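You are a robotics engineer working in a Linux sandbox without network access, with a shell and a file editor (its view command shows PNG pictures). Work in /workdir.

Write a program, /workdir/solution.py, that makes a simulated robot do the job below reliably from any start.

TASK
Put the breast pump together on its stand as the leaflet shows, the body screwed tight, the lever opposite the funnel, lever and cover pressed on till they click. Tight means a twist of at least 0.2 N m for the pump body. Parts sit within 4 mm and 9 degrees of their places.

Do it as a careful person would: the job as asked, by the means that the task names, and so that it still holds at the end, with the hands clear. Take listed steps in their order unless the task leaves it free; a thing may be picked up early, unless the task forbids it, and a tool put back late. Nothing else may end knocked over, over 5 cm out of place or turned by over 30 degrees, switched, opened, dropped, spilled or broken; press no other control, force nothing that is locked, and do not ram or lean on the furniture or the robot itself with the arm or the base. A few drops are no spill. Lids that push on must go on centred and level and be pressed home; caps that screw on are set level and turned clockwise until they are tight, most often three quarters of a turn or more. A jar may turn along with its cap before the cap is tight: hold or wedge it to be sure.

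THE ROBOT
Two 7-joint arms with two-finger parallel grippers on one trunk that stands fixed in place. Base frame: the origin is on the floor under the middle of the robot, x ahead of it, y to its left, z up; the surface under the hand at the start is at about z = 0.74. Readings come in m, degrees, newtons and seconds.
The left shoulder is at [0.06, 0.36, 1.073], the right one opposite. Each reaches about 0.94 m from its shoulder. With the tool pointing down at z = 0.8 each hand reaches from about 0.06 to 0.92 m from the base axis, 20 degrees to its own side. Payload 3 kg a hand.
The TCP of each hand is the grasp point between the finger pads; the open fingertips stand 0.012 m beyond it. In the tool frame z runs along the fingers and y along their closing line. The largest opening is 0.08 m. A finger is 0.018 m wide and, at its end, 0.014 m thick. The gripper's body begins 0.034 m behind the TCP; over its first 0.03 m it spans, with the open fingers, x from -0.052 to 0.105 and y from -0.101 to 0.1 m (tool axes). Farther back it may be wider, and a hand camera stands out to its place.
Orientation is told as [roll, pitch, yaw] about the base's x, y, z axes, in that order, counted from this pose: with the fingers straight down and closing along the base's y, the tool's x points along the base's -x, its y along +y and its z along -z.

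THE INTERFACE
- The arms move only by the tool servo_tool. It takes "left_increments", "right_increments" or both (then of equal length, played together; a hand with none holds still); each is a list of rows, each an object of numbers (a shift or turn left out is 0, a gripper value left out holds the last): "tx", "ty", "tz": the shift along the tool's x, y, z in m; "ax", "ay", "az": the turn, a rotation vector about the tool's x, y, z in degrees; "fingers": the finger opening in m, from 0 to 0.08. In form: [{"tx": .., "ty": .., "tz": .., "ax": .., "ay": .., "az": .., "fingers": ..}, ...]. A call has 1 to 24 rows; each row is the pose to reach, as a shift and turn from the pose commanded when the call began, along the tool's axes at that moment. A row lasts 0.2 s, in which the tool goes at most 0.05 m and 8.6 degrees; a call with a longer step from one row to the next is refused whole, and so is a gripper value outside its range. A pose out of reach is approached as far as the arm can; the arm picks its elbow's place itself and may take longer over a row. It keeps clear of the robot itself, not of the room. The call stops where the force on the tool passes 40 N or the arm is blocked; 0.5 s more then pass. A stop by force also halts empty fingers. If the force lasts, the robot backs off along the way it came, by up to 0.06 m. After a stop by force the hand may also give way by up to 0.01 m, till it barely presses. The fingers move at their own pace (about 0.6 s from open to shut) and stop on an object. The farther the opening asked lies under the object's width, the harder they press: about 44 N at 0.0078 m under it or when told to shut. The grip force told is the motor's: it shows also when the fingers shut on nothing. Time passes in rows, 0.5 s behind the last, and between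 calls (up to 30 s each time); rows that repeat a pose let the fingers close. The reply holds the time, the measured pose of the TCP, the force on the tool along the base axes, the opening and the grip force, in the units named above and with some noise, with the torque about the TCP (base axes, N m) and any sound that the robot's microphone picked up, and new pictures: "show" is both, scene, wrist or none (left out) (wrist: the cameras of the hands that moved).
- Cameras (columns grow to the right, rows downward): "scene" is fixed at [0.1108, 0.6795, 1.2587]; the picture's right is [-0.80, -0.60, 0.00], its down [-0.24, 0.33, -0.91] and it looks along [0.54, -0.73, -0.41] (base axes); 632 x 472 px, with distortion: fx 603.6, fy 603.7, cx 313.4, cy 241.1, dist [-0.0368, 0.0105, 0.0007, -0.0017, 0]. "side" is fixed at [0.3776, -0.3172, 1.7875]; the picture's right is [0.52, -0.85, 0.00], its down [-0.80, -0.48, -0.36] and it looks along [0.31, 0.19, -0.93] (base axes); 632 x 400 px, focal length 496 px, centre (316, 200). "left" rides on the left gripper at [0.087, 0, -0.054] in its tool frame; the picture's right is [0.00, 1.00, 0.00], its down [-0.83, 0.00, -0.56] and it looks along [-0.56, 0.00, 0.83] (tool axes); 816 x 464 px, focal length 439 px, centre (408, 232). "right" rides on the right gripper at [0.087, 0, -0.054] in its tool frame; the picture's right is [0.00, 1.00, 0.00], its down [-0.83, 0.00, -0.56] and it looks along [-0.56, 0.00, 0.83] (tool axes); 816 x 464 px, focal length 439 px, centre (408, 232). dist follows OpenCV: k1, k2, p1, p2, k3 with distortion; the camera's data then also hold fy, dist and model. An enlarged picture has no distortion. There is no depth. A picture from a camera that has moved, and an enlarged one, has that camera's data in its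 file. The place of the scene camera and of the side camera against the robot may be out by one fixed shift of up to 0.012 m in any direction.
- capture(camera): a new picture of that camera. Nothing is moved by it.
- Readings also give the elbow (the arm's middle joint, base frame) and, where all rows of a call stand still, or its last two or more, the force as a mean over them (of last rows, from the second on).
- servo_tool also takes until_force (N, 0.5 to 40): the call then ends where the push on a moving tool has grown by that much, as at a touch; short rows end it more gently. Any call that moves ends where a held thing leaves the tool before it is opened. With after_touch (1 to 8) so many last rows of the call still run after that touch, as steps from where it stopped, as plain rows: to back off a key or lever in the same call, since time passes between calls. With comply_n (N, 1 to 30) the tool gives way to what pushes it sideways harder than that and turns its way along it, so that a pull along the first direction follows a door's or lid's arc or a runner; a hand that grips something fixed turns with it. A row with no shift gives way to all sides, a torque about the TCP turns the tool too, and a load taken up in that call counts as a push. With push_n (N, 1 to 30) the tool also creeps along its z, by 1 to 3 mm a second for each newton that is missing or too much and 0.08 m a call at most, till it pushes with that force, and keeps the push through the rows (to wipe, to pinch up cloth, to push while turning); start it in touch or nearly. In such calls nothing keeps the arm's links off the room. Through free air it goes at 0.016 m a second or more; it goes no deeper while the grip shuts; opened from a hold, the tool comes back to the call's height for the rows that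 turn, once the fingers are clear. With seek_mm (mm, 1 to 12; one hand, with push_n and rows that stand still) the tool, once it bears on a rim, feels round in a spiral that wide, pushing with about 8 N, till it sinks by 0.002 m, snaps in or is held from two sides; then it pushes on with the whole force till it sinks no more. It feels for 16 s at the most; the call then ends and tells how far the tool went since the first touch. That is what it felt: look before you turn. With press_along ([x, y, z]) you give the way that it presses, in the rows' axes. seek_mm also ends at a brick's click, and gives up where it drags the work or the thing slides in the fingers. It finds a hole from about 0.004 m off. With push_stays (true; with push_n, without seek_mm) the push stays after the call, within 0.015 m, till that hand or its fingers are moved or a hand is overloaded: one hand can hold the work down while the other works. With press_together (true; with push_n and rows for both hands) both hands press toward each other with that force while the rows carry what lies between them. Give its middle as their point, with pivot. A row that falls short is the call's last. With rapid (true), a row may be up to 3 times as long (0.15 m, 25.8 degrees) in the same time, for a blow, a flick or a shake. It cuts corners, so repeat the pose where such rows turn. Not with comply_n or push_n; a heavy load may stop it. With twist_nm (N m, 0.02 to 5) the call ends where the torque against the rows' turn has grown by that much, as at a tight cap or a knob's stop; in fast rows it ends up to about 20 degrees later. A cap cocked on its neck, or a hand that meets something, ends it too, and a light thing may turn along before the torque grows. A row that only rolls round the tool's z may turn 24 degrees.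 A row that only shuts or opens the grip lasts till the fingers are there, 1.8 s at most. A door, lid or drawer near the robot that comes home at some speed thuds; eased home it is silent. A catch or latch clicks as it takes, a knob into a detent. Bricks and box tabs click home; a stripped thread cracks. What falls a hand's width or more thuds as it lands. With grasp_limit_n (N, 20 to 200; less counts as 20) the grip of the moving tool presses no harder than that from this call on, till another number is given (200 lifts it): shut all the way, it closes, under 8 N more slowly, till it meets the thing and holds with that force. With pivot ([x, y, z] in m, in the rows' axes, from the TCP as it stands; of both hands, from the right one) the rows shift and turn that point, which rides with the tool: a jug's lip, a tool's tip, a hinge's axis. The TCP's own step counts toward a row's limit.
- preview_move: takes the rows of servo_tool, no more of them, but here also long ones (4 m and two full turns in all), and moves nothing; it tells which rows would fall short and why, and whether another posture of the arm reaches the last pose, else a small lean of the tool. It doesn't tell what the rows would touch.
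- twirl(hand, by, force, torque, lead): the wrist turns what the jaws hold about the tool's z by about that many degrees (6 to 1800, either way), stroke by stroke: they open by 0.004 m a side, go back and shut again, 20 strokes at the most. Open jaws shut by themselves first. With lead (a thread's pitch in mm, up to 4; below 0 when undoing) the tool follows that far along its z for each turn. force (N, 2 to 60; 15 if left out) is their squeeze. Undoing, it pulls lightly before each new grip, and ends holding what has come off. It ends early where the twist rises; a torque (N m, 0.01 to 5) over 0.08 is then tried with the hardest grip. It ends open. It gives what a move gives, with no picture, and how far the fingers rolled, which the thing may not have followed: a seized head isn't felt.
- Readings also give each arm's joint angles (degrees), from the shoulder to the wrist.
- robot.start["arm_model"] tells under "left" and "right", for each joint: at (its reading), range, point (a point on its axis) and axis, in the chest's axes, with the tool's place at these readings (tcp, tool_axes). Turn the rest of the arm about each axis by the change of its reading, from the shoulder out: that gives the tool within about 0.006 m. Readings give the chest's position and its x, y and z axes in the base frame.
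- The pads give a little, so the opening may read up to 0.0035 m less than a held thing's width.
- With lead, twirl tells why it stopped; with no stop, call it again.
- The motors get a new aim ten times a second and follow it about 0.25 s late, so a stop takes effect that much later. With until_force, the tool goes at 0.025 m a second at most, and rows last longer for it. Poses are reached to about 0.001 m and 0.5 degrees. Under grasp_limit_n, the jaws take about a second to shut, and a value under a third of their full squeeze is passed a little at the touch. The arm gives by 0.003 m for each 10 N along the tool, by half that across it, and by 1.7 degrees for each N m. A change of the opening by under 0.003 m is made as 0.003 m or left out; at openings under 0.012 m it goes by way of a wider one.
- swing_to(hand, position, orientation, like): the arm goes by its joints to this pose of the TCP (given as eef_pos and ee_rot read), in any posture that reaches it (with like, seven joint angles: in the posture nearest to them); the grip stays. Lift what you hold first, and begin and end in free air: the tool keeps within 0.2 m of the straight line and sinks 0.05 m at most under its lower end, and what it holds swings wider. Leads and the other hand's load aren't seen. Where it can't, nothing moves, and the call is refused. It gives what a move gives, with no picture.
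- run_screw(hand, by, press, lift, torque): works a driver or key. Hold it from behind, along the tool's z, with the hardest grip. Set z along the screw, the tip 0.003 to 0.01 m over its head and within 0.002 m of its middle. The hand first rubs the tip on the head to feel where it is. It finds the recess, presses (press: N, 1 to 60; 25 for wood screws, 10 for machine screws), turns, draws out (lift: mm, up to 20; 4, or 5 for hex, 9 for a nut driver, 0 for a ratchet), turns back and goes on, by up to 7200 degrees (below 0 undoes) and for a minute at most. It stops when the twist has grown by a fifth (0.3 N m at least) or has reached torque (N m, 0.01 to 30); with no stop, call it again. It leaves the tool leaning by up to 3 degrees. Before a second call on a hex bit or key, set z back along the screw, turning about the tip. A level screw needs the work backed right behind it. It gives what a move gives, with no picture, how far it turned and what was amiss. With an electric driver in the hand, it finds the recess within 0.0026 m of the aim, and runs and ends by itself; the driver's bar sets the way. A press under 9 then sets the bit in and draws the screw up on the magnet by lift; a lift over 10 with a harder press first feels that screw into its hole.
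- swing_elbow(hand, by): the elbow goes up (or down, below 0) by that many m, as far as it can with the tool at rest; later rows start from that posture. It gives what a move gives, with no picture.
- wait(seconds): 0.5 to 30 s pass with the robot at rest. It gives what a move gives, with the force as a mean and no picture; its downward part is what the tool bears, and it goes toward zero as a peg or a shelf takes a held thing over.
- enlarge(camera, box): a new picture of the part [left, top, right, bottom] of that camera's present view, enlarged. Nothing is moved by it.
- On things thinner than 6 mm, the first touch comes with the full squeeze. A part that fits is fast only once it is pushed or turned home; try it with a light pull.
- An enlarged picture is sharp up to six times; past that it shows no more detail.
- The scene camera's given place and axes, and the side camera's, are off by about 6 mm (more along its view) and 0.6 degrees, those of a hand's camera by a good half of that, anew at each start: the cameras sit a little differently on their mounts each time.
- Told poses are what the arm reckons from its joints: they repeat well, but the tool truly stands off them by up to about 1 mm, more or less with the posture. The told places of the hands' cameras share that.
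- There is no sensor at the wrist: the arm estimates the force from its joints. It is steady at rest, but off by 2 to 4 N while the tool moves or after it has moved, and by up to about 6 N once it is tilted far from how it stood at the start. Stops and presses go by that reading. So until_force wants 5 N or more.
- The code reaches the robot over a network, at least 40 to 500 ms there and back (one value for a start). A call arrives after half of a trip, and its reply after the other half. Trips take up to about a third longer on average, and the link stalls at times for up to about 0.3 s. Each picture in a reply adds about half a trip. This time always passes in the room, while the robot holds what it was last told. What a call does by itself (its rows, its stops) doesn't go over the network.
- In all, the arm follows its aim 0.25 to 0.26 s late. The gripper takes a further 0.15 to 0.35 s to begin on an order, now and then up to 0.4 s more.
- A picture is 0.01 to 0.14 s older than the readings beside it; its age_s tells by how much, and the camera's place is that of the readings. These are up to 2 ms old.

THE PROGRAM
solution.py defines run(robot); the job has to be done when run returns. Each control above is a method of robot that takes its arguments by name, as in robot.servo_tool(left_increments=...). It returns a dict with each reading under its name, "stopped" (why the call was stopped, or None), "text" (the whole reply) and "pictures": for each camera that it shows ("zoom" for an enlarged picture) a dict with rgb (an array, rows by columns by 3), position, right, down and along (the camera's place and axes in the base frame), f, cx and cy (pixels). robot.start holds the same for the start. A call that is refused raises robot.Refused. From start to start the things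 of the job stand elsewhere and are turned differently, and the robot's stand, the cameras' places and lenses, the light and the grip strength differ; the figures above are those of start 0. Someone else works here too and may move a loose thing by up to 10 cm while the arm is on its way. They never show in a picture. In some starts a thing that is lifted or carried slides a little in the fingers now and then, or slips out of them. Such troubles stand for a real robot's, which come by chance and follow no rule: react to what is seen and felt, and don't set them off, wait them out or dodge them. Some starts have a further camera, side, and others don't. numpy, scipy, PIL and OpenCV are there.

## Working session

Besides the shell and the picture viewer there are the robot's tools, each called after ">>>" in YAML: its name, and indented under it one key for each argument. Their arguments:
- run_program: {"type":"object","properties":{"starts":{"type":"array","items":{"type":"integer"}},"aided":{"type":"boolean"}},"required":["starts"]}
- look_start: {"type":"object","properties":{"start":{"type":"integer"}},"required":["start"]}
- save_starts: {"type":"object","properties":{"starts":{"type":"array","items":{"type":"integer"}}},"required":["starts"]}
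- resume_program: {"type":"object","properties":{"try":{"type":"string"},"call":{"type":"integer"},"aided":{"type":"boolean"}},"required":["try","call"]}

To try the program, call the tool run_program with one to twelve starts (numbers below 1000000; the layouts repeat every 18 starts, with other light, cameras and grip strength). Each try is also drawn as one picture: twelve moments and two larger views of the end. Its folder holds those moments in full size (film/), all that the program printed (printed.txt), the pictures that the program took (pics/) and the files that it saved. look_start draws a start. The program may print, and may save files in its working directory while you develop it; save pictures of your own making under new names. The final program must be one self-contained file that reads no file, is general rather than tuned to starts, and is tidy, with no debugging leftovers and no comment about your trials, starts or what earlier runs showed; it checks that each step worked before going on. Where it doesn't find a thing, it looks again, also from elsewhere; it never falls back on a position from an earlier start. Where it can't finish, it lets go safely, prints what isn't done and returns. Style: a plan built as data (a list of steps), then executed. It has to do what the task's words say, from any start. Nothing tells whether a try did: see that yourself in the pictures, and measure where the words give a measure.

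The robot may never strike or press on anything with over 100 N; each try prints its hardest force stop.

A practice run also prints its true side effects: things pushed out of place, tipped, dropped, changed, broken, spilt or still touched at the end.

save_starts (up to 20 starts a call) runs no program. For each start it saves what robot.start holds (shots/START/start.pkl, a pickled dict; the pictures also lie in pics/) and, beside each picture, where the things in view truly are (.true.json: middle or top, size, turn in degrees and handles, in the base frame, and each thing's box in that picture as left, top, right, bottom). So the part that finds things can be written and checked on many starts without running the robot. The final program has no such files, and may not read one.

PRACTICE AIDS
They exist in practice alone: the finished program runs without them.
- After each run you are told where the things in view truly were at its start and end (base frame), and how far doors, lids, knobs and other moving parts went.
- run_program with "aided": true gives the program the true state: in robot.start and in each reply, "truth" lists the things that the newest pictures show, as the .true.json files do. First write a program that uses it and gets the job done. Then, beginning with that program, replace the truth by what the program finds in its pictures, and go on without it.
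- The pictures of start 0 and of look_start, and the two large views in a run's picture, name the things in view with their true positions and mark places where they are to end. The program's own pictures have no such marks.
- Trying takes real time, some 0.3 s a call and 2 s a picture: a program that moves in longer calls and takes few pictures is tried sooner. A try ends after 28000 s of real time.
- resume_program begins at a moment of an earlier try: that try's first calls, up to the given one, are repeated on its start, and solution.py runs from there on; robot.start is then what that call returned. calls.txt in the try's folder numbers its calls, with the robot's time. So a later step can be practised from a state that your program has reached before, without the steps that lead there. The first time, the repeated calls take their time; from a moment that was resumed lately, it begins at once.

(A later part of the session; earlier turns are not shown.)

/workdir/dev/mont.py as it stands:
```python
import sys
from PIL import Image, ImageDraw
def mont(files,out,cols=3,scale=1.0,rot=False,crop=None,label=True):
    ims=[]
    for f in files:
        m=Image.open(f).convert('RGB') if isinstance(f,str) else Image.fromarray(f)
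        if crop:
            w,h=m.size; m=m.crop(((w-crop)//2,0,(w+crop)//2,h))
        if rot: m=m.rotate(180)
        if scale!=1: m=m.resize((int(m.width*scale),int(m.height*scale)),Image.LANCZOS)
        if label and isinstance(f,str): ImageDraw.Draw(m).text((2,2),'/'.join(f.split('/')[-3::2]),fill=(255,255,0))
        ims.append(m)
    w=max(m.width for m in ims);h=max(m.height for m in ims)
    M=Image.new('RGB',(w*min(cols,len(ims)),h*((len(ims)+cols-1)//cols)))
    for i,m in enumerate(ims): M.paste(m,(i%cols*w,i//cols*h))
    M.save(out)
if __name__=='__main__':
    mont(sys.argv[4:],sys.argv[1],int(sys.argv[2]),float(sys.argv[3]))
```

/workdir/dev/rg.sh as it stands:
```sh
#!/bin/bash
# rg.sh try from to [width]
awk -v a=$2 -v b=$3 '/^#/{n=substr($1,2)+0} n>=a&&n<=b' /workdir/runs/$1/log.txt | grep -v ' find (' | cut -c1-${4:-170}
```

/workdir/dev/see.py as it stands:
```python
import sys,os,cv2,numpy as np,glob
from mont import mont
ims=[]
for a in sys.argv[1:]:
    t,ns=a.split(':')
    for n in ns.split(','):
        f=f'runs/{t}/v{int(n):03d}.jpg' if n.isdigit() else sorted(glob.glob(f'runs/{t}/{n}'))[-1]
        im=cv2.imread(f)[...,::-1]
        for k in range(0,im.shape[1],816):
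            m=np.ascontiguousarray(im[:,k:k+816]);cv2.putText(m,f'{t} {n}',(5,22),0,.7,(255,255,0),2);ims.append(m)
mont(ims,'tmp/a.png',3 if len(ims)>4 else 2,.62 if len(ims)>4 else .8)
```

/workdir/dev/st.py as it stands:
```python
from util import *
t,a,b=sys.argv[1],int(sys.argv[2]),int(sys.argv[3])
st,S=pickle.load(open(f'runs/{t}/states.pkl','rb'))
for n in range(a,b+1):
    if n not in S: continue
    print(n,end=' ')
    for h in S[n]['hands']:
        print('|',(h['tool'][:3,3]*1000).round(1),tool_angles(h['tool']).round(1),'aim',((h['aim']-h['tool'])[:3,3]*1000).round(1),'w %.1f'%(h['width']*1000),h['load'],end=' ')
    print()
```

>>> run_program:
  starts: [176,177,178,179,180,181,182,183,184,185,186,187]

```text
start 176: the program ran to its end; ended at 877 s after 579 calls; force stops 1, the hardest at 40 N; side effects: none; picture: runs/061_start176/film.png
truly, at the start (base frame, m): pump stand middle [0.748, -0.083, 0.763], turned 104.0 degrees; collecting bottle middle [0.58, -0.013, 0.787], turned -83.0 degrees; pump valve middle [0.792, 0.046, 0.752], turned -7.0 degrees; pump diaphragm middle [0.453, 0.004, 0.752], turned 3.0 degrees; pump stem middle [0.452, -0.138, 0.763], turned -9.0 degrees; pump funnel middle [0.455, 0.38, 0.769], turned 1.0 degrees; funnel cushion middle [0.412, 0.132, 0.762], turned -56.0 degrees; pump body middle [0.617, 0.114, 0.76], turned 30.0 degrees; pump lever middle [0.881, -0.258, 0.761], turned 166.0 degrees; funnel cover middle [0.758, 0.294, 0.752], turned -48.0 degrees; funnel block middle [0.61, 0.275, 0.751], turned -90.0 degrees; lever post middle [0.69, -0.27, 0.787], turned -90.0 degrees; leaflet middle [0.95, 0.118, 0.873], turned -93.0 degrees
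truly, at the end (base frame, m): pump stand middle [0.58, -0.15, 0.763], turned 127.0 degrees; collecting bottle middle [0.58, -0.149, 0.799], turned 133.0 degrees; pump valve middle [0.58, -0.15, 0.846], turned 169.0 degrees; pump diaphragm middle [0.581, -0.149, 0.909], turned -22.0 degrees; pump stem middle [0.581, -0.149, 0.924], turned -37.0 degrees; pump funnel middle [0.592, -0.088, 0.909], turned 9.0 degrees; funnel cushion middle [0.593, -0.082, 0.912], turned 9.0 degrees; pump body middle [0.584, -0.132, 0.873], turned -102.0 degrees; pump lever middle [0.576, -0.17, 0.878], turned -101.0 degrees; funnel cover middle [0.597, -0.06, 0.931], turned -26.0 degrees
Setback: the right arm was stopped: out of reach
The pump is put together.

start 177: the program ran to its end; ended at 1055 s after 679 calls; force stops 0; side effects: none; picture: runs/061_start177/film.png
truly, at the start (base frame, m): pump stand middle [0.687, -0.054, 0.763], turned -152.0 degrees; collecting bottle middle [0.5, -0.26, 0.787], turned 24.0 degrees; pump valve middle [0.506, -0.08, 0.752], turned 74.0 degrees; pump diaphragm middle [0.462, -0.014, 0.752], turned 25.0 degrees; pump stem middle [0.692, -0.179, 0.763], turned -75.0 degrees; pump funnel middle [0.488, 0.1, 0.769], turned 149.0 degrees; funnel cushion middle [0.71, 0.205, 0.762], turned -59.0 degrees; pump body middle [0.737, 0.095, 0.76], turned 101.0 degrees; pump lever middle [0.827, -0.339, 0.761], turned 137.0 degrees; funnel cover middle [0.773, 0.335, 0.752], turned -59.0 degrees; lever post middle [0.69, -0.32, 0.787], turned -90.0 degrees; funnel block middle [0.61, 0.225, 0.751], turned -90.0 degrees
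truly, at the end (base frame, m): pump stand middle [0.652, -0.04, 0.763], turned -145.0 degrees; collecting bottle middle [0.652, -0.04, 0.799], turned -164.0 degrees; pump valve middle [0.652, -0.04, 0.846], turned -99.0 degrees; pump diaphragm middle [0.652, -0.04, 0.909], turned -23.0 degrees; pump stem middle [0.652, -0.039, 0.924], turned -74.0 degrees; pump funnel middle [0.593, -0.06, 0.909], turned 115.0 degrees; funnel cushion middle [0.588, -0.062, 0.913], turned 169.0 degrees; pump body middle [0.635, -0.046, 0.873], turned 19.0 degrees; pump lever middle [0.671, -0.033, 0.878], turned 20.0 degrees; funnel cover middle [0.567, -0.068, 0.932], turned -163.0 degrees
Setback: the cushion has slipped out of the fingers
The pump is put together.

start 178: the program ran to its end; ended at 1064 s after 579 calls; force stops 1, the hardest at 40 N; side effects: none; picture: runs/061_start178/film.png
truly, at the start (base frame, m): pump stand middle [0.761, -0.072, 0.763], turned 145.0 degrees; collecting bottle middle [0.614, -0.285, 0.787], turned 13.0 degrees; pump valve middle [0.623, 0.033, 0.752], turned -104.0 degrees; pump diaphragm middle [0.487, -0.072, 0.752], turned -18.0 degrees; pump stem middle [0.604, -0.128, 0.763], turned -83.0 degrees; pump funnel middle [0.528, 0.09, 0.769], turned 100.0 degrees; funnel cushion middle [0.562, 0.191, 0.762], turned 152.0 degrees; pump body middle [0.861, 0.343, 0.76], turned 162.0 degrees; pump lever middle [0.742, -0.374, 0.761], turned -7.0 degrees; funnel cover middle [0.799, 0.095, 0.752], turned -49.0 degrees; funnel block middle [0.66, 0.275, 0.751], turned -90.0 degrees; lever post middle [0.74, -0.27, 0.787], turned -90.0 degrees
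truly, at the end (base frame, m): pump stand middle [0.399, 0.031, 0.763], turned 153.0 degrees; collecting bottle middle [0.4, 0.032, 0.799], turned 72.0 degrees; pump valve middle [0.399, 0.032, 0.846], turned -84.0 degrees; pump diaphragm middle [0.399, 0.032, 0.909], turned -25.0 degrees; pump stem middle [0.399, 0.031, 0.924], turned -41.0 degrees; pump funnel middle [0.434, 0.083, 0.909], turned 173.0 degrees; funnel cushion middle [0.437, 0.088, 0.913], turned -112.0 degrees; pump body middle [0.41, 0.047, 0.873], turned -124.0 degrees; pump lever middle [0.388, 0.015, 0.878], turned -124.0 degrees; funnel cover middle [0.45, 0.106, 0.932], turned -37.0 degrees
The pump is put together.

start 179: the program ran to its end; ended at 843 s after 567 calls; force stops 0; side effects: none; picture: runs/061_start179/film.png
truly, at the start (base frame, m): pump stand middle [0.629, 0.116, 0.763], turned 104.0 degrees; collecting bottle middle [0.64, -0.012, 0.787], turned 143.0 degrees; pump valve middle [0.506, 0.024, 0.752], turned 88.0 degrees; pump diaphragm middle [0.766, 0.0, 0.752], turned -116.0 degrees; pump stem middle [0.614, -0.104, 0.763], turned -114.0 degrees; pump funnel middle [0.512, 0.413, 0.769], turned -135.0 degrees; funnel cushion middle [0.625, 0.231, 0.762], turned 11.0 degrees; pump body middle [0.777, 0.271, 0.76], turned -41.0 degrees; pump lever middle [0.804, -0.127, 0.761], turned -95.0 degrees; funnel cover middle [0.783, 0.432, 0.752], turned -159.0 degrees; funnel block middle [0.61, 0.375, 0.751], turned -90.0 degrees; lever post middle [0.69, -0.17, 0.787], turned -90.0 degrees
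truly, at the end (base frame, m): pump stand middle [0.44, -0.128, 0.763], turned 52.0 degrees; collecting bottle middle [0.439, -0.128, 0.799], turned 158.0 degrees; pump valve middle [0.439, -0.128, 0.846], turned 112.0 degrees; pump diaphragm middle [0.44, -0.127, 0.909], turned -169.0 degrees; pump stem middle [0.44, -0.127, 0.924], turned -156.0 degrees; pump funnel middle [0.48, -0.081, 0.909], turned -153.0 degrees; funnel cushion middle [0.484, -0.077, 0.913], turned 17.0 degrees; pump body middle [0.451, -0.114, 0.873], turned -131.0 degrees; pump lever middle [0.426, -0.144, 0.878], turned -131.0 degrees; funnel cover middle [0.498, -0.06, 0.932], turned -165.0 degrees; funnel block middle [0.61, 0.375, 0.751], turned -90.0 degrees
The pump is put together.

start 180: the program ran to its end; ended at 1031 s after 556 calls; force stops 0; side effects: none; picture: runs/061_start180/film.png
truly, at the start (base frame, m): pump stand middle [0.569, -0.15, 0.763], turned 167.0 degrees; collecting bottle middle [0.724, 0.051, 0.787], turned 54.0 degrees; pump valve middle [0.85, -0.23, 0.752], turned 178.0 degrees; pump diaphragm middle [0.608, -0.032, 0.752], turned 180.0 degrees; pump stem middle [0.672, -0.267, 0.763], turned -176.0 degrees; pump funnel middle [0.78, 0.315, 0.769], turned -69.0 degrees; funnel cushion middle [0.727, 0.204, 0.762], turned 60.0 degrees; pump body middle [0.748, -0.177, 0.76], turned -119.0 degrees; pump lever middle [0.849, -0.37, 0.761], turned -96.0 degrees; funnel cover middle [0.508, 0.129, 0.752], turned -120.0 degrees; lever post middle [0.69, -0.37, 0.787], turned -90.0 degrees
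truly, at the end (base frame, m): pump stand middle [0.437, -0.038, 0.763], turned 136.0 degrees; collecting bottle middle [0.437, -0.038, 0.799], turned 6.0 degrees; pump valve middle [0.437, -0.038, 0.846], turned -107.0 degrees; pump diaphragm middle [0.437, -0.037, 0.909], turned -140.0 degrees; pump stem middle [0.437, -0.037, 0.924], turned -136.0 degrees; pump funnel middle [0.377, -0.057, 0.909], turned 153.0 degrees; funnel cushion middle [0.372, -0.058, 0.913], turned -21.0 degrees; pump body middle [0.419, -0.044, 0.873], turned 18.0 degrees; pump lever middle [0.457, -0.032, 0.878], turned 17.0 degrees; funnel cover middle [0.35, -0.064, 0.931], turned 139.0 degrees
The pump is put together.

start 181: the program ran to its end; ended at 818 s after 552 calls; force stops 1, the hardest at 40 N; side effects: none; picture: runs/061_start181/film.png
truly, at the start (base frame, m): pump stand middle [0.657, 0.159, 0.763], turned -88.0 degrees; collecting bottle middle [0.507, 0.123, 0.787], turned -21.0 degrees; pump valve middle [0.807, 0.15, 0.752], turned 40.0 degrees; pump diaphragm middle [0.655, 0.036, 0.752], turned -60.0 degrees; pump stem middle [0.555, 0.003, 0.763], turned 177.0 degrees; pump funnel middle [0.529, 0.221, 0.769], turned -48.0 degrees; funnel cushion middle [0.419, 0.23, 0.762], turned 173.0 degrees; pump body middle [0.782, -0.023, 0.76], turned -94.0 degrees; pump lever middle [0.711, -0.214, 0.764], turned 139.0 degrees; funnel cover middle [0.75, 0.463, 0.752], turned 76.0 degrees; lever post middle [0.646, -0.173, 0.787], turned -52.0 degrees; funnel block middle [0.61, 0.375, 0.751], turned -90.0 degrees
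truly, at the end (base frame, m): pump stand middle [0.4, -0.051, 0.763], turned -148.0 degrees; collecting bottle middle [0.4, -0.05, 0.799], turned 128.0 degrees; pump valve middle [0.399, -0.05, 0.846], turned 106.0 degrees; pump diaphragm middle [0.4, -0.049, 0.909], turned -53.0 degrees; pump stem middle [0.4, -0.049, 0.924], turned -171.0 degrees; pump funnel middle [0.427, 0.006, 0.909], turned -23.0 degrees; funnel cushion middle [0.43, 0.011, 0.913], turned 112.0 degrees; pump body middle [0.408, -0.034, 0.873], turned -117.0 degrees; pump lever middle [0.39, -0.068, 0.878], turned -116.0 degrees; funnel cover middle [0.439, 0.031, 0.931], turned 88.0 degrees; funnel block middle [0.61, 0.375, 0.751], turned -90.0 degrees
The pump is put together.

start 182: the program ran to its end; ended at 2300 s after 1070 calls; force stops 0; side effects: none; picture: runs/061_start182/film.png
truly, at the start (base frame, m): pump stand middle [0.492, 0.101, 0.763], turned 111.0 degrees; collecting bottle middle [0.644, 0.15, 0.787], turned 149.0 degrees; pump valve middle [0.729, 0.253, 0.752], turned -13.0 degrees; pump diaphragm middle [0.499, -0.082, 0.752], turned 104.0 degrees; pump stem middle [0.584, -0.123, 0.763], turned -49.0 degrees; pump funnel middle [0.42, 0.238, 0.769], turned 3.0 degrees; funnel cushion middle [0.71, 0.364, 0.762], turned 21.0 degrees; pump body middle [0.504, 0.385, 0.76], turned -93.0 degrees; pump lever middle [0.729, -0.026, 0.761], turned 77.0 degrees; funnel cover middle [0.774, 0.116, 0.752], turned 98.0 degrees; funnel block middle [0.61, 0.325, 0.751], turned -90.0 degrees; lever post middle [0.69, -0.22, 0.787], turned -90.0 degrees
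truly, at the end (base frame, m): pump stand middle [0.489, 0.098, 0.763], turned 111.0 degrees; collecting bottle middle [0.491, 0.1, 0.8], turned 127.0 degrees; pump valve middle [0.493, 0.102, 0.847], turned -76.0 degrees; pump diaphragm middle [0.497, 0.106, 0.91], turned 99.0 degrees; pump stem middle [0.498, 0.107, 0.925], turned -50.0 degrees; pump funnel middle [0.544, 0.144, 0.906], turned 5.0 degrees; funnel cushion middle [0.549, 0.148, 0.909], turned 5.0 degrees; pump body middle [0.508, 0.115, 0.873], turned -141.0 degrees; pump lever middle [0.479, 0.091, 0.881], turned -141.0 degrees; funnel cover middle [0.567, 0.163, 0.927], turned 90.0 degrees; funnel block middle [0.61, 0.325, 0.751], turned -90.0 degrees
Setback: the valve has slipped out of the fingers
Setback: the pump isn't where it was
Setback: the pump isn't where it was
Setback: the pump isn't where it was
Setback: the pump isn't where it was
Setback: the pump isn't where it was
The pump is put together.

start 183: the program ran to its end; ended at 909 s after 622 calls; force stops 0; side effects: none; picture: runs/061_start183/film.png
truly, at the start (base frame, m): pump stand middle [0.714, 0.13, 0.763], turned 4.0 degrees; collecting bottle middle [0.75, -0.027, 0.787], turned 36.0 degrees; pump valve middle [0.548, 0.036, 0.752], turned 42.0 degrees; pump diaphragm middle [0.845, 0.08, 0.752], turned -118.0 degrees; pump stem middle [0.832, -0.061, 0.763], turned 165.0 degrees; pump funnel middle [0.581, 0.276, 0.769], turned 79.0 degrees; funnel cushion middle [0.555, 0.159, 0.762], turned -86.0 degrees; pump body middle [0.784, 0.285, 0.76], turned 146.0 degrees; pump lever middle [0.759, -0.154, 0.761], turned 80.0 degrees; funnel cover middle [0.815, 0.457, 0.752], turned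 -52.0 degrees; funnel block middle [0.66, 0.325, 0.751], turned -90.0 degrees; lever post middle [0.747, -0.243, 0.787], turned -85.0 degrees
truly, at the end (base frame, m): pump stand middle [0.521, -0.128, 0.763], turned -56.0 degrees; collecting bottle middle [0.521, -0.128, 0.799], turned 176.0 degrees; pump valve middle [0.522, -0.128, 0.846], turned 153.0 degrees; pump diaphragm middle [0.522, -0.127, 0.909], turned 171.0 degrees; pump stem middle [0.522, -0.127, 0.924], turned -129.0 degrees; pump funnel middle [0.459, -0.134, 0.909], turned -65.0 degrees; funnel cushion middle [0.453, -0.134, 0.913], turned 156.0 degrees; pump body middle [0.503, -0.129, 0.873], turned 5.0 degrees; pump lever middle [0.542, -0.126, 0.878], turned 5.0 degrees; funnel cover middle [0.431, -0.137, 0.931], turned 174.0 degrees
Setback: the stand isn't where it was
The pump is put together.

start 184: the program ran to its end; ended at 943 s after 638 calls; force stops 0; side effects: none; picture: runs/061_start184/film.png
truly, at the start (base frame, m): pump stand middle [0.7, 0.1, 0.763], turned -90.0 degrees; collecting bottle middle [0.804, -0.067, 0.787], turned -112.0 degrees; pump valve middle [0.598, 0.014, 0.752], turned -170.0 degrees; pump diaphragm middle [0.693, -0.046, 0.752], turned -139.0 degrees; pump stem middle [0.521, -0.101, 0.763], turned -27.0 degrees; pump funnel middle [0.512, 0.175, 0.769], turned 134.0 degrees; funnel cushion middle [0.825, 0.099, 0.762], turned 129.0 degrees; pump body middle [0.812, 0.292, 0.76], turned -10.0 degrees; pump lever middle [0.49, -0.001, 0.761], turned -116.0 degrees; funnel cover middle [0.811, 0.413, 0.752], turned 79.0 degrees; funnel block middle [0.66, 0.325, 0.751], turned -90.0 degrees; lever post middle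 [0.74, -0.22, 0.787], turned -90.0 degrees
truly, at the end (base frame, m): pump stand middle [0.61, 0.119, 0.763], turned -111.0 degrees; collecting bottle middle [0.61, 0.12, 0.799], turned 91.0 degrees; pump valve middle [0.611, 0.12, 0.846], turned -1.0 degrees; pump diaphragm middle [0.611, 0.12, 0.909], turned -132.0 degrees; pump stem middle [0.611, 0.119, 0.924], turned 11.0 degrees; pump funnel middle [0.553, 0.095, 0.909], turned 93.0 degrees; funnel cushion middle [0.547, 0.093, 0.912], turned -20.0 degrees; pump body middle [0.594, 0.112, 0.873], turned 23.0 degrees; pump lever middle [0.63, 0.127, 0.878], turned 23.0 degrees; funnel cover middle [0.527, 0.085, 0.931], turned -53.0 degrees
Setback: the stand has slipped out of the fingers
The pump is put together.

start 185: the program ran to its end; ended at 830 s after 557 calls; force stops 0; side effects: none; picture: runs/061_start185/film.png
truly, at the start (base frame, m): pump stand middle [0.651, 0.118, 0.763], turned -178.0 degrees; collecting bottle middle [0.637, -0.085, 0.787], turned 168.0 degrees; pump valve middle [0.547, -0.072, 0.752], turned 38.0 degrees; pump diaphragm middle [0.768, 0.045, 0.752], turned 73.0 degrees; pump stem middle [0.516, -0.207, 0.763], turned 116.0 degrees; pump funnel middle [0.488, 0.334, 0.769], turned 124.0 degrees; funnel cushion middle [0.768, 0.123, 0.762], turned -79.0 degrees; pump body middle [0.522, 0.122, 0.76], turned 119.0 degrees; pump lever middle [0.809, -0.236, 0.761], turned -42.0 degrees; funnel cover middle [0.667, 0.482, 0.752], turned 62.0 degrees; funnel block middle [0.61, 0.325, 0.751], turned -90.0 degrees; lever post middle [0.69, -0.22, 0.787], turned -90.0 degrees; leaflet middle [0.94, 0.108, 0.873], turned -84.0 degrees
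truly, at the end (base frame, m): pump stand middle [0.388, -0.018, 0.763], turned 144.0 degrees; collecting bottle middle [0.389, -0.018, 0.799], turned -43.0 degrees; pump valve middle [0.389, -0.017, 0.846], turned 141.0 degrees; pump diaphragm middle [0.389, -0.018, 0.909], turned 100.0 degrees; pump stem middle [0.389, -0.018, 0.924], turned 127.0 degrees; pump funnel middle [0.451, -0.01, 0.909], turned 97.0 degrees; funnel cushion middle [0.457, -0.01, 0.912], turned -103.0 degrees; pump body middle [0.407, -0.016, 0.873], turned -173.0 degrees; pump lever middle [0.368, -0.02, 0.878], turned -174.0 degrees; funnel cover middle [0.479, -0.007, 0.931], turned 19.0 degrees; funnel block middle [0.61, 0.325, 0.751], turned -90.0 degrees
The pump is put together.

start 186: the program ran to its end; ended at 825 s after 562 calls; force stops 0; side effects: none; picture: runs/061_start186/film.png
truly, at the start (base frame, m): pump stand middle [0.729, 0.176, 0.763], turned 59.0 degrees; collecting bottle middle [0.546, 0.054, 0.787], turned -53.0 degrees; pump valve middle [0.552, 0.175, 0.752], turned 171.0 degrees; pump diaphragm middle [0.666, 0.055, 0.752], turned 10.0 degrees; pump stem middle [0.771, 0.004, 0.763], turned -156.0 degrees; pump funnel middle [0.653, 0.539, 0.769], turned 141.0 degrees; funnel cushion middle [0.547, 0.243, 0.762], turned -174.0 degrees; pump body middle [0.709, 0.32, 0.78], turned -76.0 degrees; pump lever middle [0.723, -0.178, 0.76], turned 54.0 degrees; funnel cover middle [0.711, 0.433, 0.752], turned -4.0 degrees; lever post middle [0.67, -0.232, 0.787], turned -63.0 degrees; funnel block middle [0.61, 0.375, 0.751], turned -90.0 degrees; leaflet middle [0.946, 0.141, 0.873], turned -91.0 degrees
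truly, at the end (base frame, m): pump stand middle [0.502, -0.119, 0.763], turned -1.0 degrees; collecting bottle middle [0.502, -0.119, 0.799], turned 104.0 degrees; pump valve middle [0.503, -0.119, 0.846], turned -38.0 degrees; pump diaphragm middle [0.502, -0.119, 0.909], turned -15.0 degrees; pump stem middle [0.502, -0.119, 0.924], turned 158.0 degrees; pump funnel middle [0.44, -0.126, 0.909], turned 11.0 degrees; funnel cushion middle [0.434, -0.127, 0.912], turned 98.0 degrees; pump body middle [0.484, -0.121, 0.873], turned 7.0 degrees; pump lever middle [0.523, -0.116, 0.878], turned 7.0 degrees; funnel cover middle [0.413, -0.129, 0.931], turned -121.0 degrees; funnel block middle [0.61, 0.375, 0.751], turned -90.0 degrees
The pump is put together.

start 187: the program ran to its end; ended at 921 s after 620 calls; force stops 0; side effects: none; picture: runs/061_start187/film.png
truly, at the start (base frame, m): pump stand middle [0.59, 0.153, 0.763], turned 79.0 degrees; collecting bottle middle [0.454, 0.072, 0.787], turned 113.0 degrees; pump valve middle [0.376, 0.002, 0.752], turned 85.0 degrees; pump diaphragm middle [0.81, 0.036, 0.752], turned 97.0 degrees; pump stem middle [0.549, 0.026, 0.763], turned 58.0 degrees; pump funnel middle [0.58, 0.532, 0.769], turned 71.0 degrees; funnel cushion middle [0.762, 0.284, 0.762], turned -63.0 degrees; pump body middle [0.775, 0.191, 0.76], turned -99.0 degrees; pump lever middle [0.805, -0.165, 0.761], turned 109.0 degrees; funnel cover middle [0.704, 0.427, 0.752], turned 28.0 degrees; funnel block middle [0.61, 0.375, 0.751], turned -90.0 degrees; lever post middle [0.69, -0.17, 0.787], turned -90.0 degrees
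truly, at the end (base frame, m): pump stand middle [0.501, -0.128, 0.763], turned 71.0 degrees; collecting bottle middle [0.501, -0.128, 0.799], turned -130.0 degrees; pump valve middle [0.501, -0.128, 0.846], turned -133.0 degrees; pump diaphragm middle [0.502, -0.128, 0.909], turned 33.0 degrees; pump stem middle [0.502, -0.128, 0.924], turned 25.0 degrees; pump funnel middle [0.439, -0.133, 0.909], turned -71.0 degrees; funnel cushion middle [0.433, -0.133, 0.913], turned 165.0 degrees; pump body middle [0.483, -0.129, 0.873], turned 4.0 degrees; pump lever middle [0.522, -0.126, 0.878], turned 5.0 degrees; funnel cover middle [0.411, -0.135, 0.932], turned -90.0 degrees; funnel block middle [0.61, 0.375, 0.751], turned -90.0 degrees
Setback: the bottle isn't where it was
The pump is put together.
```

```bash
cd /workdir && grep -A300 "STEP insert funnel 0" runs/061_start182/log.txt | grep -v " find (\|in hand\|push \|survey\|watch" | cut -c1-170 | head -90; echo; grep -B6 -A3 "SETBACK" runs/061_start176/log.txt | cut -c1-300
```

```text
#513 1006s STEP insert funnel 0
#513 1006s fetch funnel left 1.49 0.0558 [-0 0 65] [0 -0 -1] (0.274 inf)
#519 1020s inspect 0.78 [419.3 237.2 769.4] v519.jpg
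#522 1028s grip 54.5 55.8 [-0.64 0.11 -0.31] 31.9
#528 1038s brace right 135 0 2.47 [57.2] 2.47
#533 1050s grip 51.7 53 [0.06 0.05 -0.06] 31.9
#535 1052s measure (0.638) pump [-0.54 -0.71 -0.14] [-0.12 0.2 0.35] 0.7 hold [0.36 0.16 -0.13] v535.jpg
#535 1052s last lever 0.63 (0.86)
#535 1052s line up [0.3 0.1 -11.7] [-0.6 -0.11 0]
#537 1056s measure (0.641) pump [0.14 -0.09 0.16] [0.02 -0.01 -0.03] 0.683 hold [-0.06 -0.44 0.5] v537.jpg
#537 1056s last lever 0.565 (0.875)
#537 1056s line up [-0.39 -0.21 -0.15] [0.05 0.1 0]
#543 1069s pushed 0 [-2.5 0.3 0.2]
#545 1070s measure (0.648) pump [-0.64 -0.09 -0.65] [-0.17 -0.01 0.12] 0.774 hold [0.54 0.01 -0.09] v545.jpg
#545 1070s seen [-1.37 0.16 0.39]
#555 1088s review funnel 0.53 (0.512) [-0.7 0.29 0.28] 0.998 v555.jpg
#555 1088s STEP insert cushion 0
#555 1088s fetch cushion left 1.04 0.0488 [-0 0 49.5] [0 -0 -1] (0.927 inf)
#559 1098s inspect 0.864 [708.9 362.8 761.7] v559.jpg
#562 1106s grip 21.2 48.8 [-0.09 0.29 -1.23] 32.2
#567 1114s brace right 136 0 2.44 [68.7] 2.44
#572 1124s grip 51.7 53 [0.13 -0 -0.63] 32
#574 1126s measure (0.528) pump [0.04 -0.2 -0.4] [-0.1 0.41 -0.55] 0.541 hold [0.05 -0.1 0.17] v574.jpg
#574 1126s last funnel 0.44 (0)
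#574 1126s line up [1.5 0.2 -11.6] [0.16 0.12 -0]
#576 1130s measure (0.514) pump [0.2 0.14 -0.24] [-0.06 0.07 -0.09] 0.625 hold [-0.33 -0.02 -0.28] v576.jpg
#576 1130s last funnel 0.448 (0)
#576 1130s line up [0.06 0.02 0.35] [0.01 0.27 0]
#579 1140s pushed 0 [0.51 0.52 0.31]
#581 1141s measure (0.559) pump [-0.12 -1.13 -0.54] [0.46 -0.45 0.18] 0.301 hold [0.64 -0.02 1.43] v581.jpg
#581 1141s seen [-0.23 1.47 1.05]
#591 1157s review cushion 0.777 (0.531 0.548 [-0.88 0.49 0.18]) [0.4 0.1 2.1] 0.00721 v591.jpg
#591 1157s STEP insert cover 0
#591 1157s fetch cover left 0.864 0.018 [-0 0 22.5] [0 -0 -1] (0.366 inf)
#597 1172s inspect 0.842 [773.1 114.9 751.3] v597.jpg
#600 1180s grip 16.6 18 [0.19 0.29 -0.36] 32.3
#605 1188s brace right 133 0 2.51 [52.6] 2.51
#610 1200s grip 52.2 53 [0.24 -0.24 -0.19] 31.4
#612 1202s measure (0.61) pump [-0.23 -0.52 -0.21] [0.13 -0.11 0.5] 0.11 hold [-0.6 0 2.4] v612.jpg
#612 1202s last cushion 0.673 (0)
#612 1202s line up [-1.7 -0.3 -8.5] [-0.05 0.72 0]
#614 1206s measure (0.621) pump [0.26 0.39 -0.14] [-0.07 0.05 0.04] 0.113 hold [-0.16 0.15 0.13] v614.jpg
#614 1206s last cushion 0 ()
#614 1206s line up [0.11 0.7 0.43] [-0.25 -0.08 0]
#620 1221s TEXT servo_tool heard: snap
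#620 1221s pushed 1 [-2.6 0.2 0.3]
#631 1236s lost 0.239 v631.jpg
#631 1236s SETBACK the pump isn't where it was
#709 1401s STEP insert cover 1
#715 1441s lost 0.225 v715.jpg
#715 1441s SETBACK the pump isn't where it was
#793 1605s STEP insert cover 2
#799 1644s lost 0.276 v799.jpg
#799 1644s SETBACK the pump isn't where it was
#877 1806s STEP insert cover 3
#883 1847s lost 0.29 v883.jpg
#883 1847s SETBACK the pump isn't where it was
#961 2008s STEP insert cover 4
#967 2049s lost 0.307 v967.jpg
#967 2049s SETBACK the pump isn't where it was
#1045 2215s STEP insert cover 5
#1051 2253s review cover 0.78 (0.34 0.145 [-0.2 2.5 4.5]) [-0.6 0.9 3] 1 v1051.jpg
#1051 2253s STEP straighten cover 0
#1066 2285s review cover 0.794 (0.52 0.668 [0.04 0.85 0.44]) [0.12 0.06 0.07] 1 v1066.jpg
#1070 2299s END real 2.67e+03 cpu 701

#445 674s fetch funnel left 1.43 0.0558 [-0 0 65] [0 -0 -1] (0.488 inf)
#449 680s inspect 0.804 [454.6 379.9 769.4] v449.jpg
#452 686s grip 57.8 55.8 [0.35 -0.36 0.2] 38.1
#455 688s in hand 0.721 [-0.26 -0.56 -0.8] [-0.23 0.04 0] v455.jpg
#457 693s brace right -14.5 0 4.81 [74.6] 4.81
#460 704s TEXT servo_tool right hand out of reach, approached as far as the arm can: row 16 (row 16: joint 7 at its end (1 is at the shoulder); short by 0.005 m and 3.0 degrees)
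#460 704s SETBACK the right arm was stopped: out of reach
#466 709s STEP insert funnel 1
#468 711s brace right -14.5 0 4.81 [74.6] 4.81
#473 720s grip 52.4 53 [1.5 -0.3 0.1] 29.4
```

```bash
cd /workdir && dev/rg.sh 061_start182 614 632 200;  dev/rg.sh 061_start182 1045 1070 200; python3 dev/st.py 061_start182 619 628; rm -f tmp/a.png; python3 dev/see.py 061_start182:631,1051,1066
```

```text
#614 1206s in hand 0.69 [0.17 0.13 -0.13] [0.36 0.1 0] v614.jpg
#614 1206s measure (0.621) pump [0.26 0.39 -0.14] [-0.07 0.05 0.04] 0.113 hold [-0.16 0.15 0.13] v614.jpg
#614 1206s last cushion 0 ()
#614 1206s line up [0.11 0.7 0.43] [-0.25 -0.08 0]
#616 1212s push 2.36 0 give 0.665 [-0.9 4.2 1.3] 16.6
#617 1214s push 6.93 0.521 give 3.14 [2.4 4.9 4.8] 16.6
#618 1216s push 10.7 1.64 give 5.02 [4.2 6.2 8.2] 16.6
#619 1218s push 15.4 1.82 give 7.85 [6.5 7.7 12.2] 16.6
#620 1221s TEXT servo_tool heard: snap
#620 1221s push 17.8 2.95 give 9.71 [7.3 8.3 14.8] 16.6
#620 1221s pushed 1 [-2.6 0.2 0.3]
#627 1232s watch right 0.434 (0.434 [0.61 -0.04 1.12] [-0 -20.8 105.1])
#631 1236s lost 0.239 v631.jpg
#631 1236s SETBACK the pump isn't where it was
#1045 2215s survey leaflet(927 175 873 0) block(609 325 751 0) post(689 -220 787 0) stand(489 98 763 0) bottle(490 100 798 1) valve(491 100 845 1) body(506 112 872 1) diaphragm(492 101 908 1) stem(492
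#1045 2215s STEP insert cover 5
#1047 2249s watch right 0.509 (0.509 [0.63 0.03 1.08] [-0 -20.8 120.1])
#1051 2253s review cover 0.78 (0.34 0.145 [-0.2 2.5 4.5]) [-0.6 0.9 3] 1 v1051.jpg
#1051 2253s STEP straighten cover 0
#1056 2270s push 1.85 0 give 0.121 [-1.1 0.7 1.9] 19.8
#1057 2272s push 3.42 1.88 give 1.24 [-0.6 1 3.4] 19.8
#1058 2274s push 7.7 2.03 give 3.92 [-1 1.2 7.7] 19.6
#1059 2276s push 9.58 2.17 give 5.2 [-1.3 1.3 9.6] 19.6
#1060 2278s push 11.3 2.05 give 6.12 [-1.5 0.8 11.4] 19.6
#1062 2281s watch left 0.624 (0.624 [0.51 0.36 1.11] [-0.1 -20.8 -74.9])
#1066 2285s review cover 0.794 (0.52 0.668 [0.04 0.85 0.44]) [0.12 0.06 0.07] 1 v1066.jpg
#1070 2299s END real 2.67e+03 cpu 701
619 | [565.  162.7 939.4] [-48.8  17.  -36.5] aim [-4.7 -3.7 -5.1] w 16.6 ['cover'] | [493.8  93.2 814.7] [ -0.6 -62.9 133.4] aim [0.6 1.  0.9] w 49.5 [] 
620 | [564.2 162.  938.9] [-48.8  16.9 -36.5] aim [-5.7 -4.5 -6.5] w 16.6 ['cover'] | [493.8  93.2 814.6] [ -0.5 -62.9 133.3] aim [0.6 1.  1. ] w 49.5 [] 
621 | [564.5 162.8 939.6] [-48.7  17.  -36.5] aim [-0.3 -0.8 -0.7] w 16.6 [] | [494.1  94.3 814.9] [ -0.7 -63.  133.4] aim [ 0.3 -0.1  0.7] w 49.5 [] 
622 | [564.  161.3 938.7] [-48.7  17.  -36.5] aim [0.2 0.7 0.2] w 26.5 [] | [494.4  94.6 815.3] [ -0.5 -63.  133.2] aim [ 0.  -0.4  0.3] w 49.5 [] 
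623 | [576.6 172.  951.8] [-48.7  17.  -36.5] aim [-0.4 -0.2 -0.3] w 26.5 [] | [494.5  94.5 815.4] [ -0.4 -62.9 133.2] aim [-0.1 -0.3  0.2] w 52.0 [] 
624 | [609.3 198.9 985.9] [-48.7  17.  -36.5] aim [ 0.  -0.1  0.3] w 26.5 [] | [494.5  94.4 815.4] [ -0.4 -62.9 133.2] aim [-0.1 -0.2  0.2] w 52.0 [] 
625 | [609.1 198.9 986.1] [-48.7  17.  -36.5] aim [ 0.2 -0.1  0.1] w 26.5 [] | [494.5  94.5 815.4] [ -0.4 -63.  133.2] aim [-0.1 -0.3  0.2] w 71.1 [] 
626 | [609.2 199.  986.1] [-48.7  17.  -36.5] aim [ 0.1 -0.2  0.1] w 26.5 [] | [507.4  81.1 824.7] [ -0.4 -62.9 133.1] aim [-0.9  0.   0. ] w 71.1 [] 
627 | [609.2 198.9 986.1] [-48.7  17.  -36.5] aim [ 0.1 -0.1  0.1] w 26.5 [] | [575.8   5.6 876.3] [ -0.4 -62.9 133.2] aim [0.1 0.1 0.6] w 71.1 [] 
628 | [609.  198.7 986.1] [-48.7  17.  -36.5] aim [0.3 0.1 0.1] w 26.5 [] | [ 609.   -42.5 1122.9] [ -0.1 -20.7 105. ] aim [-0.3  0.6 -0. ] w 71.1 [] 
```

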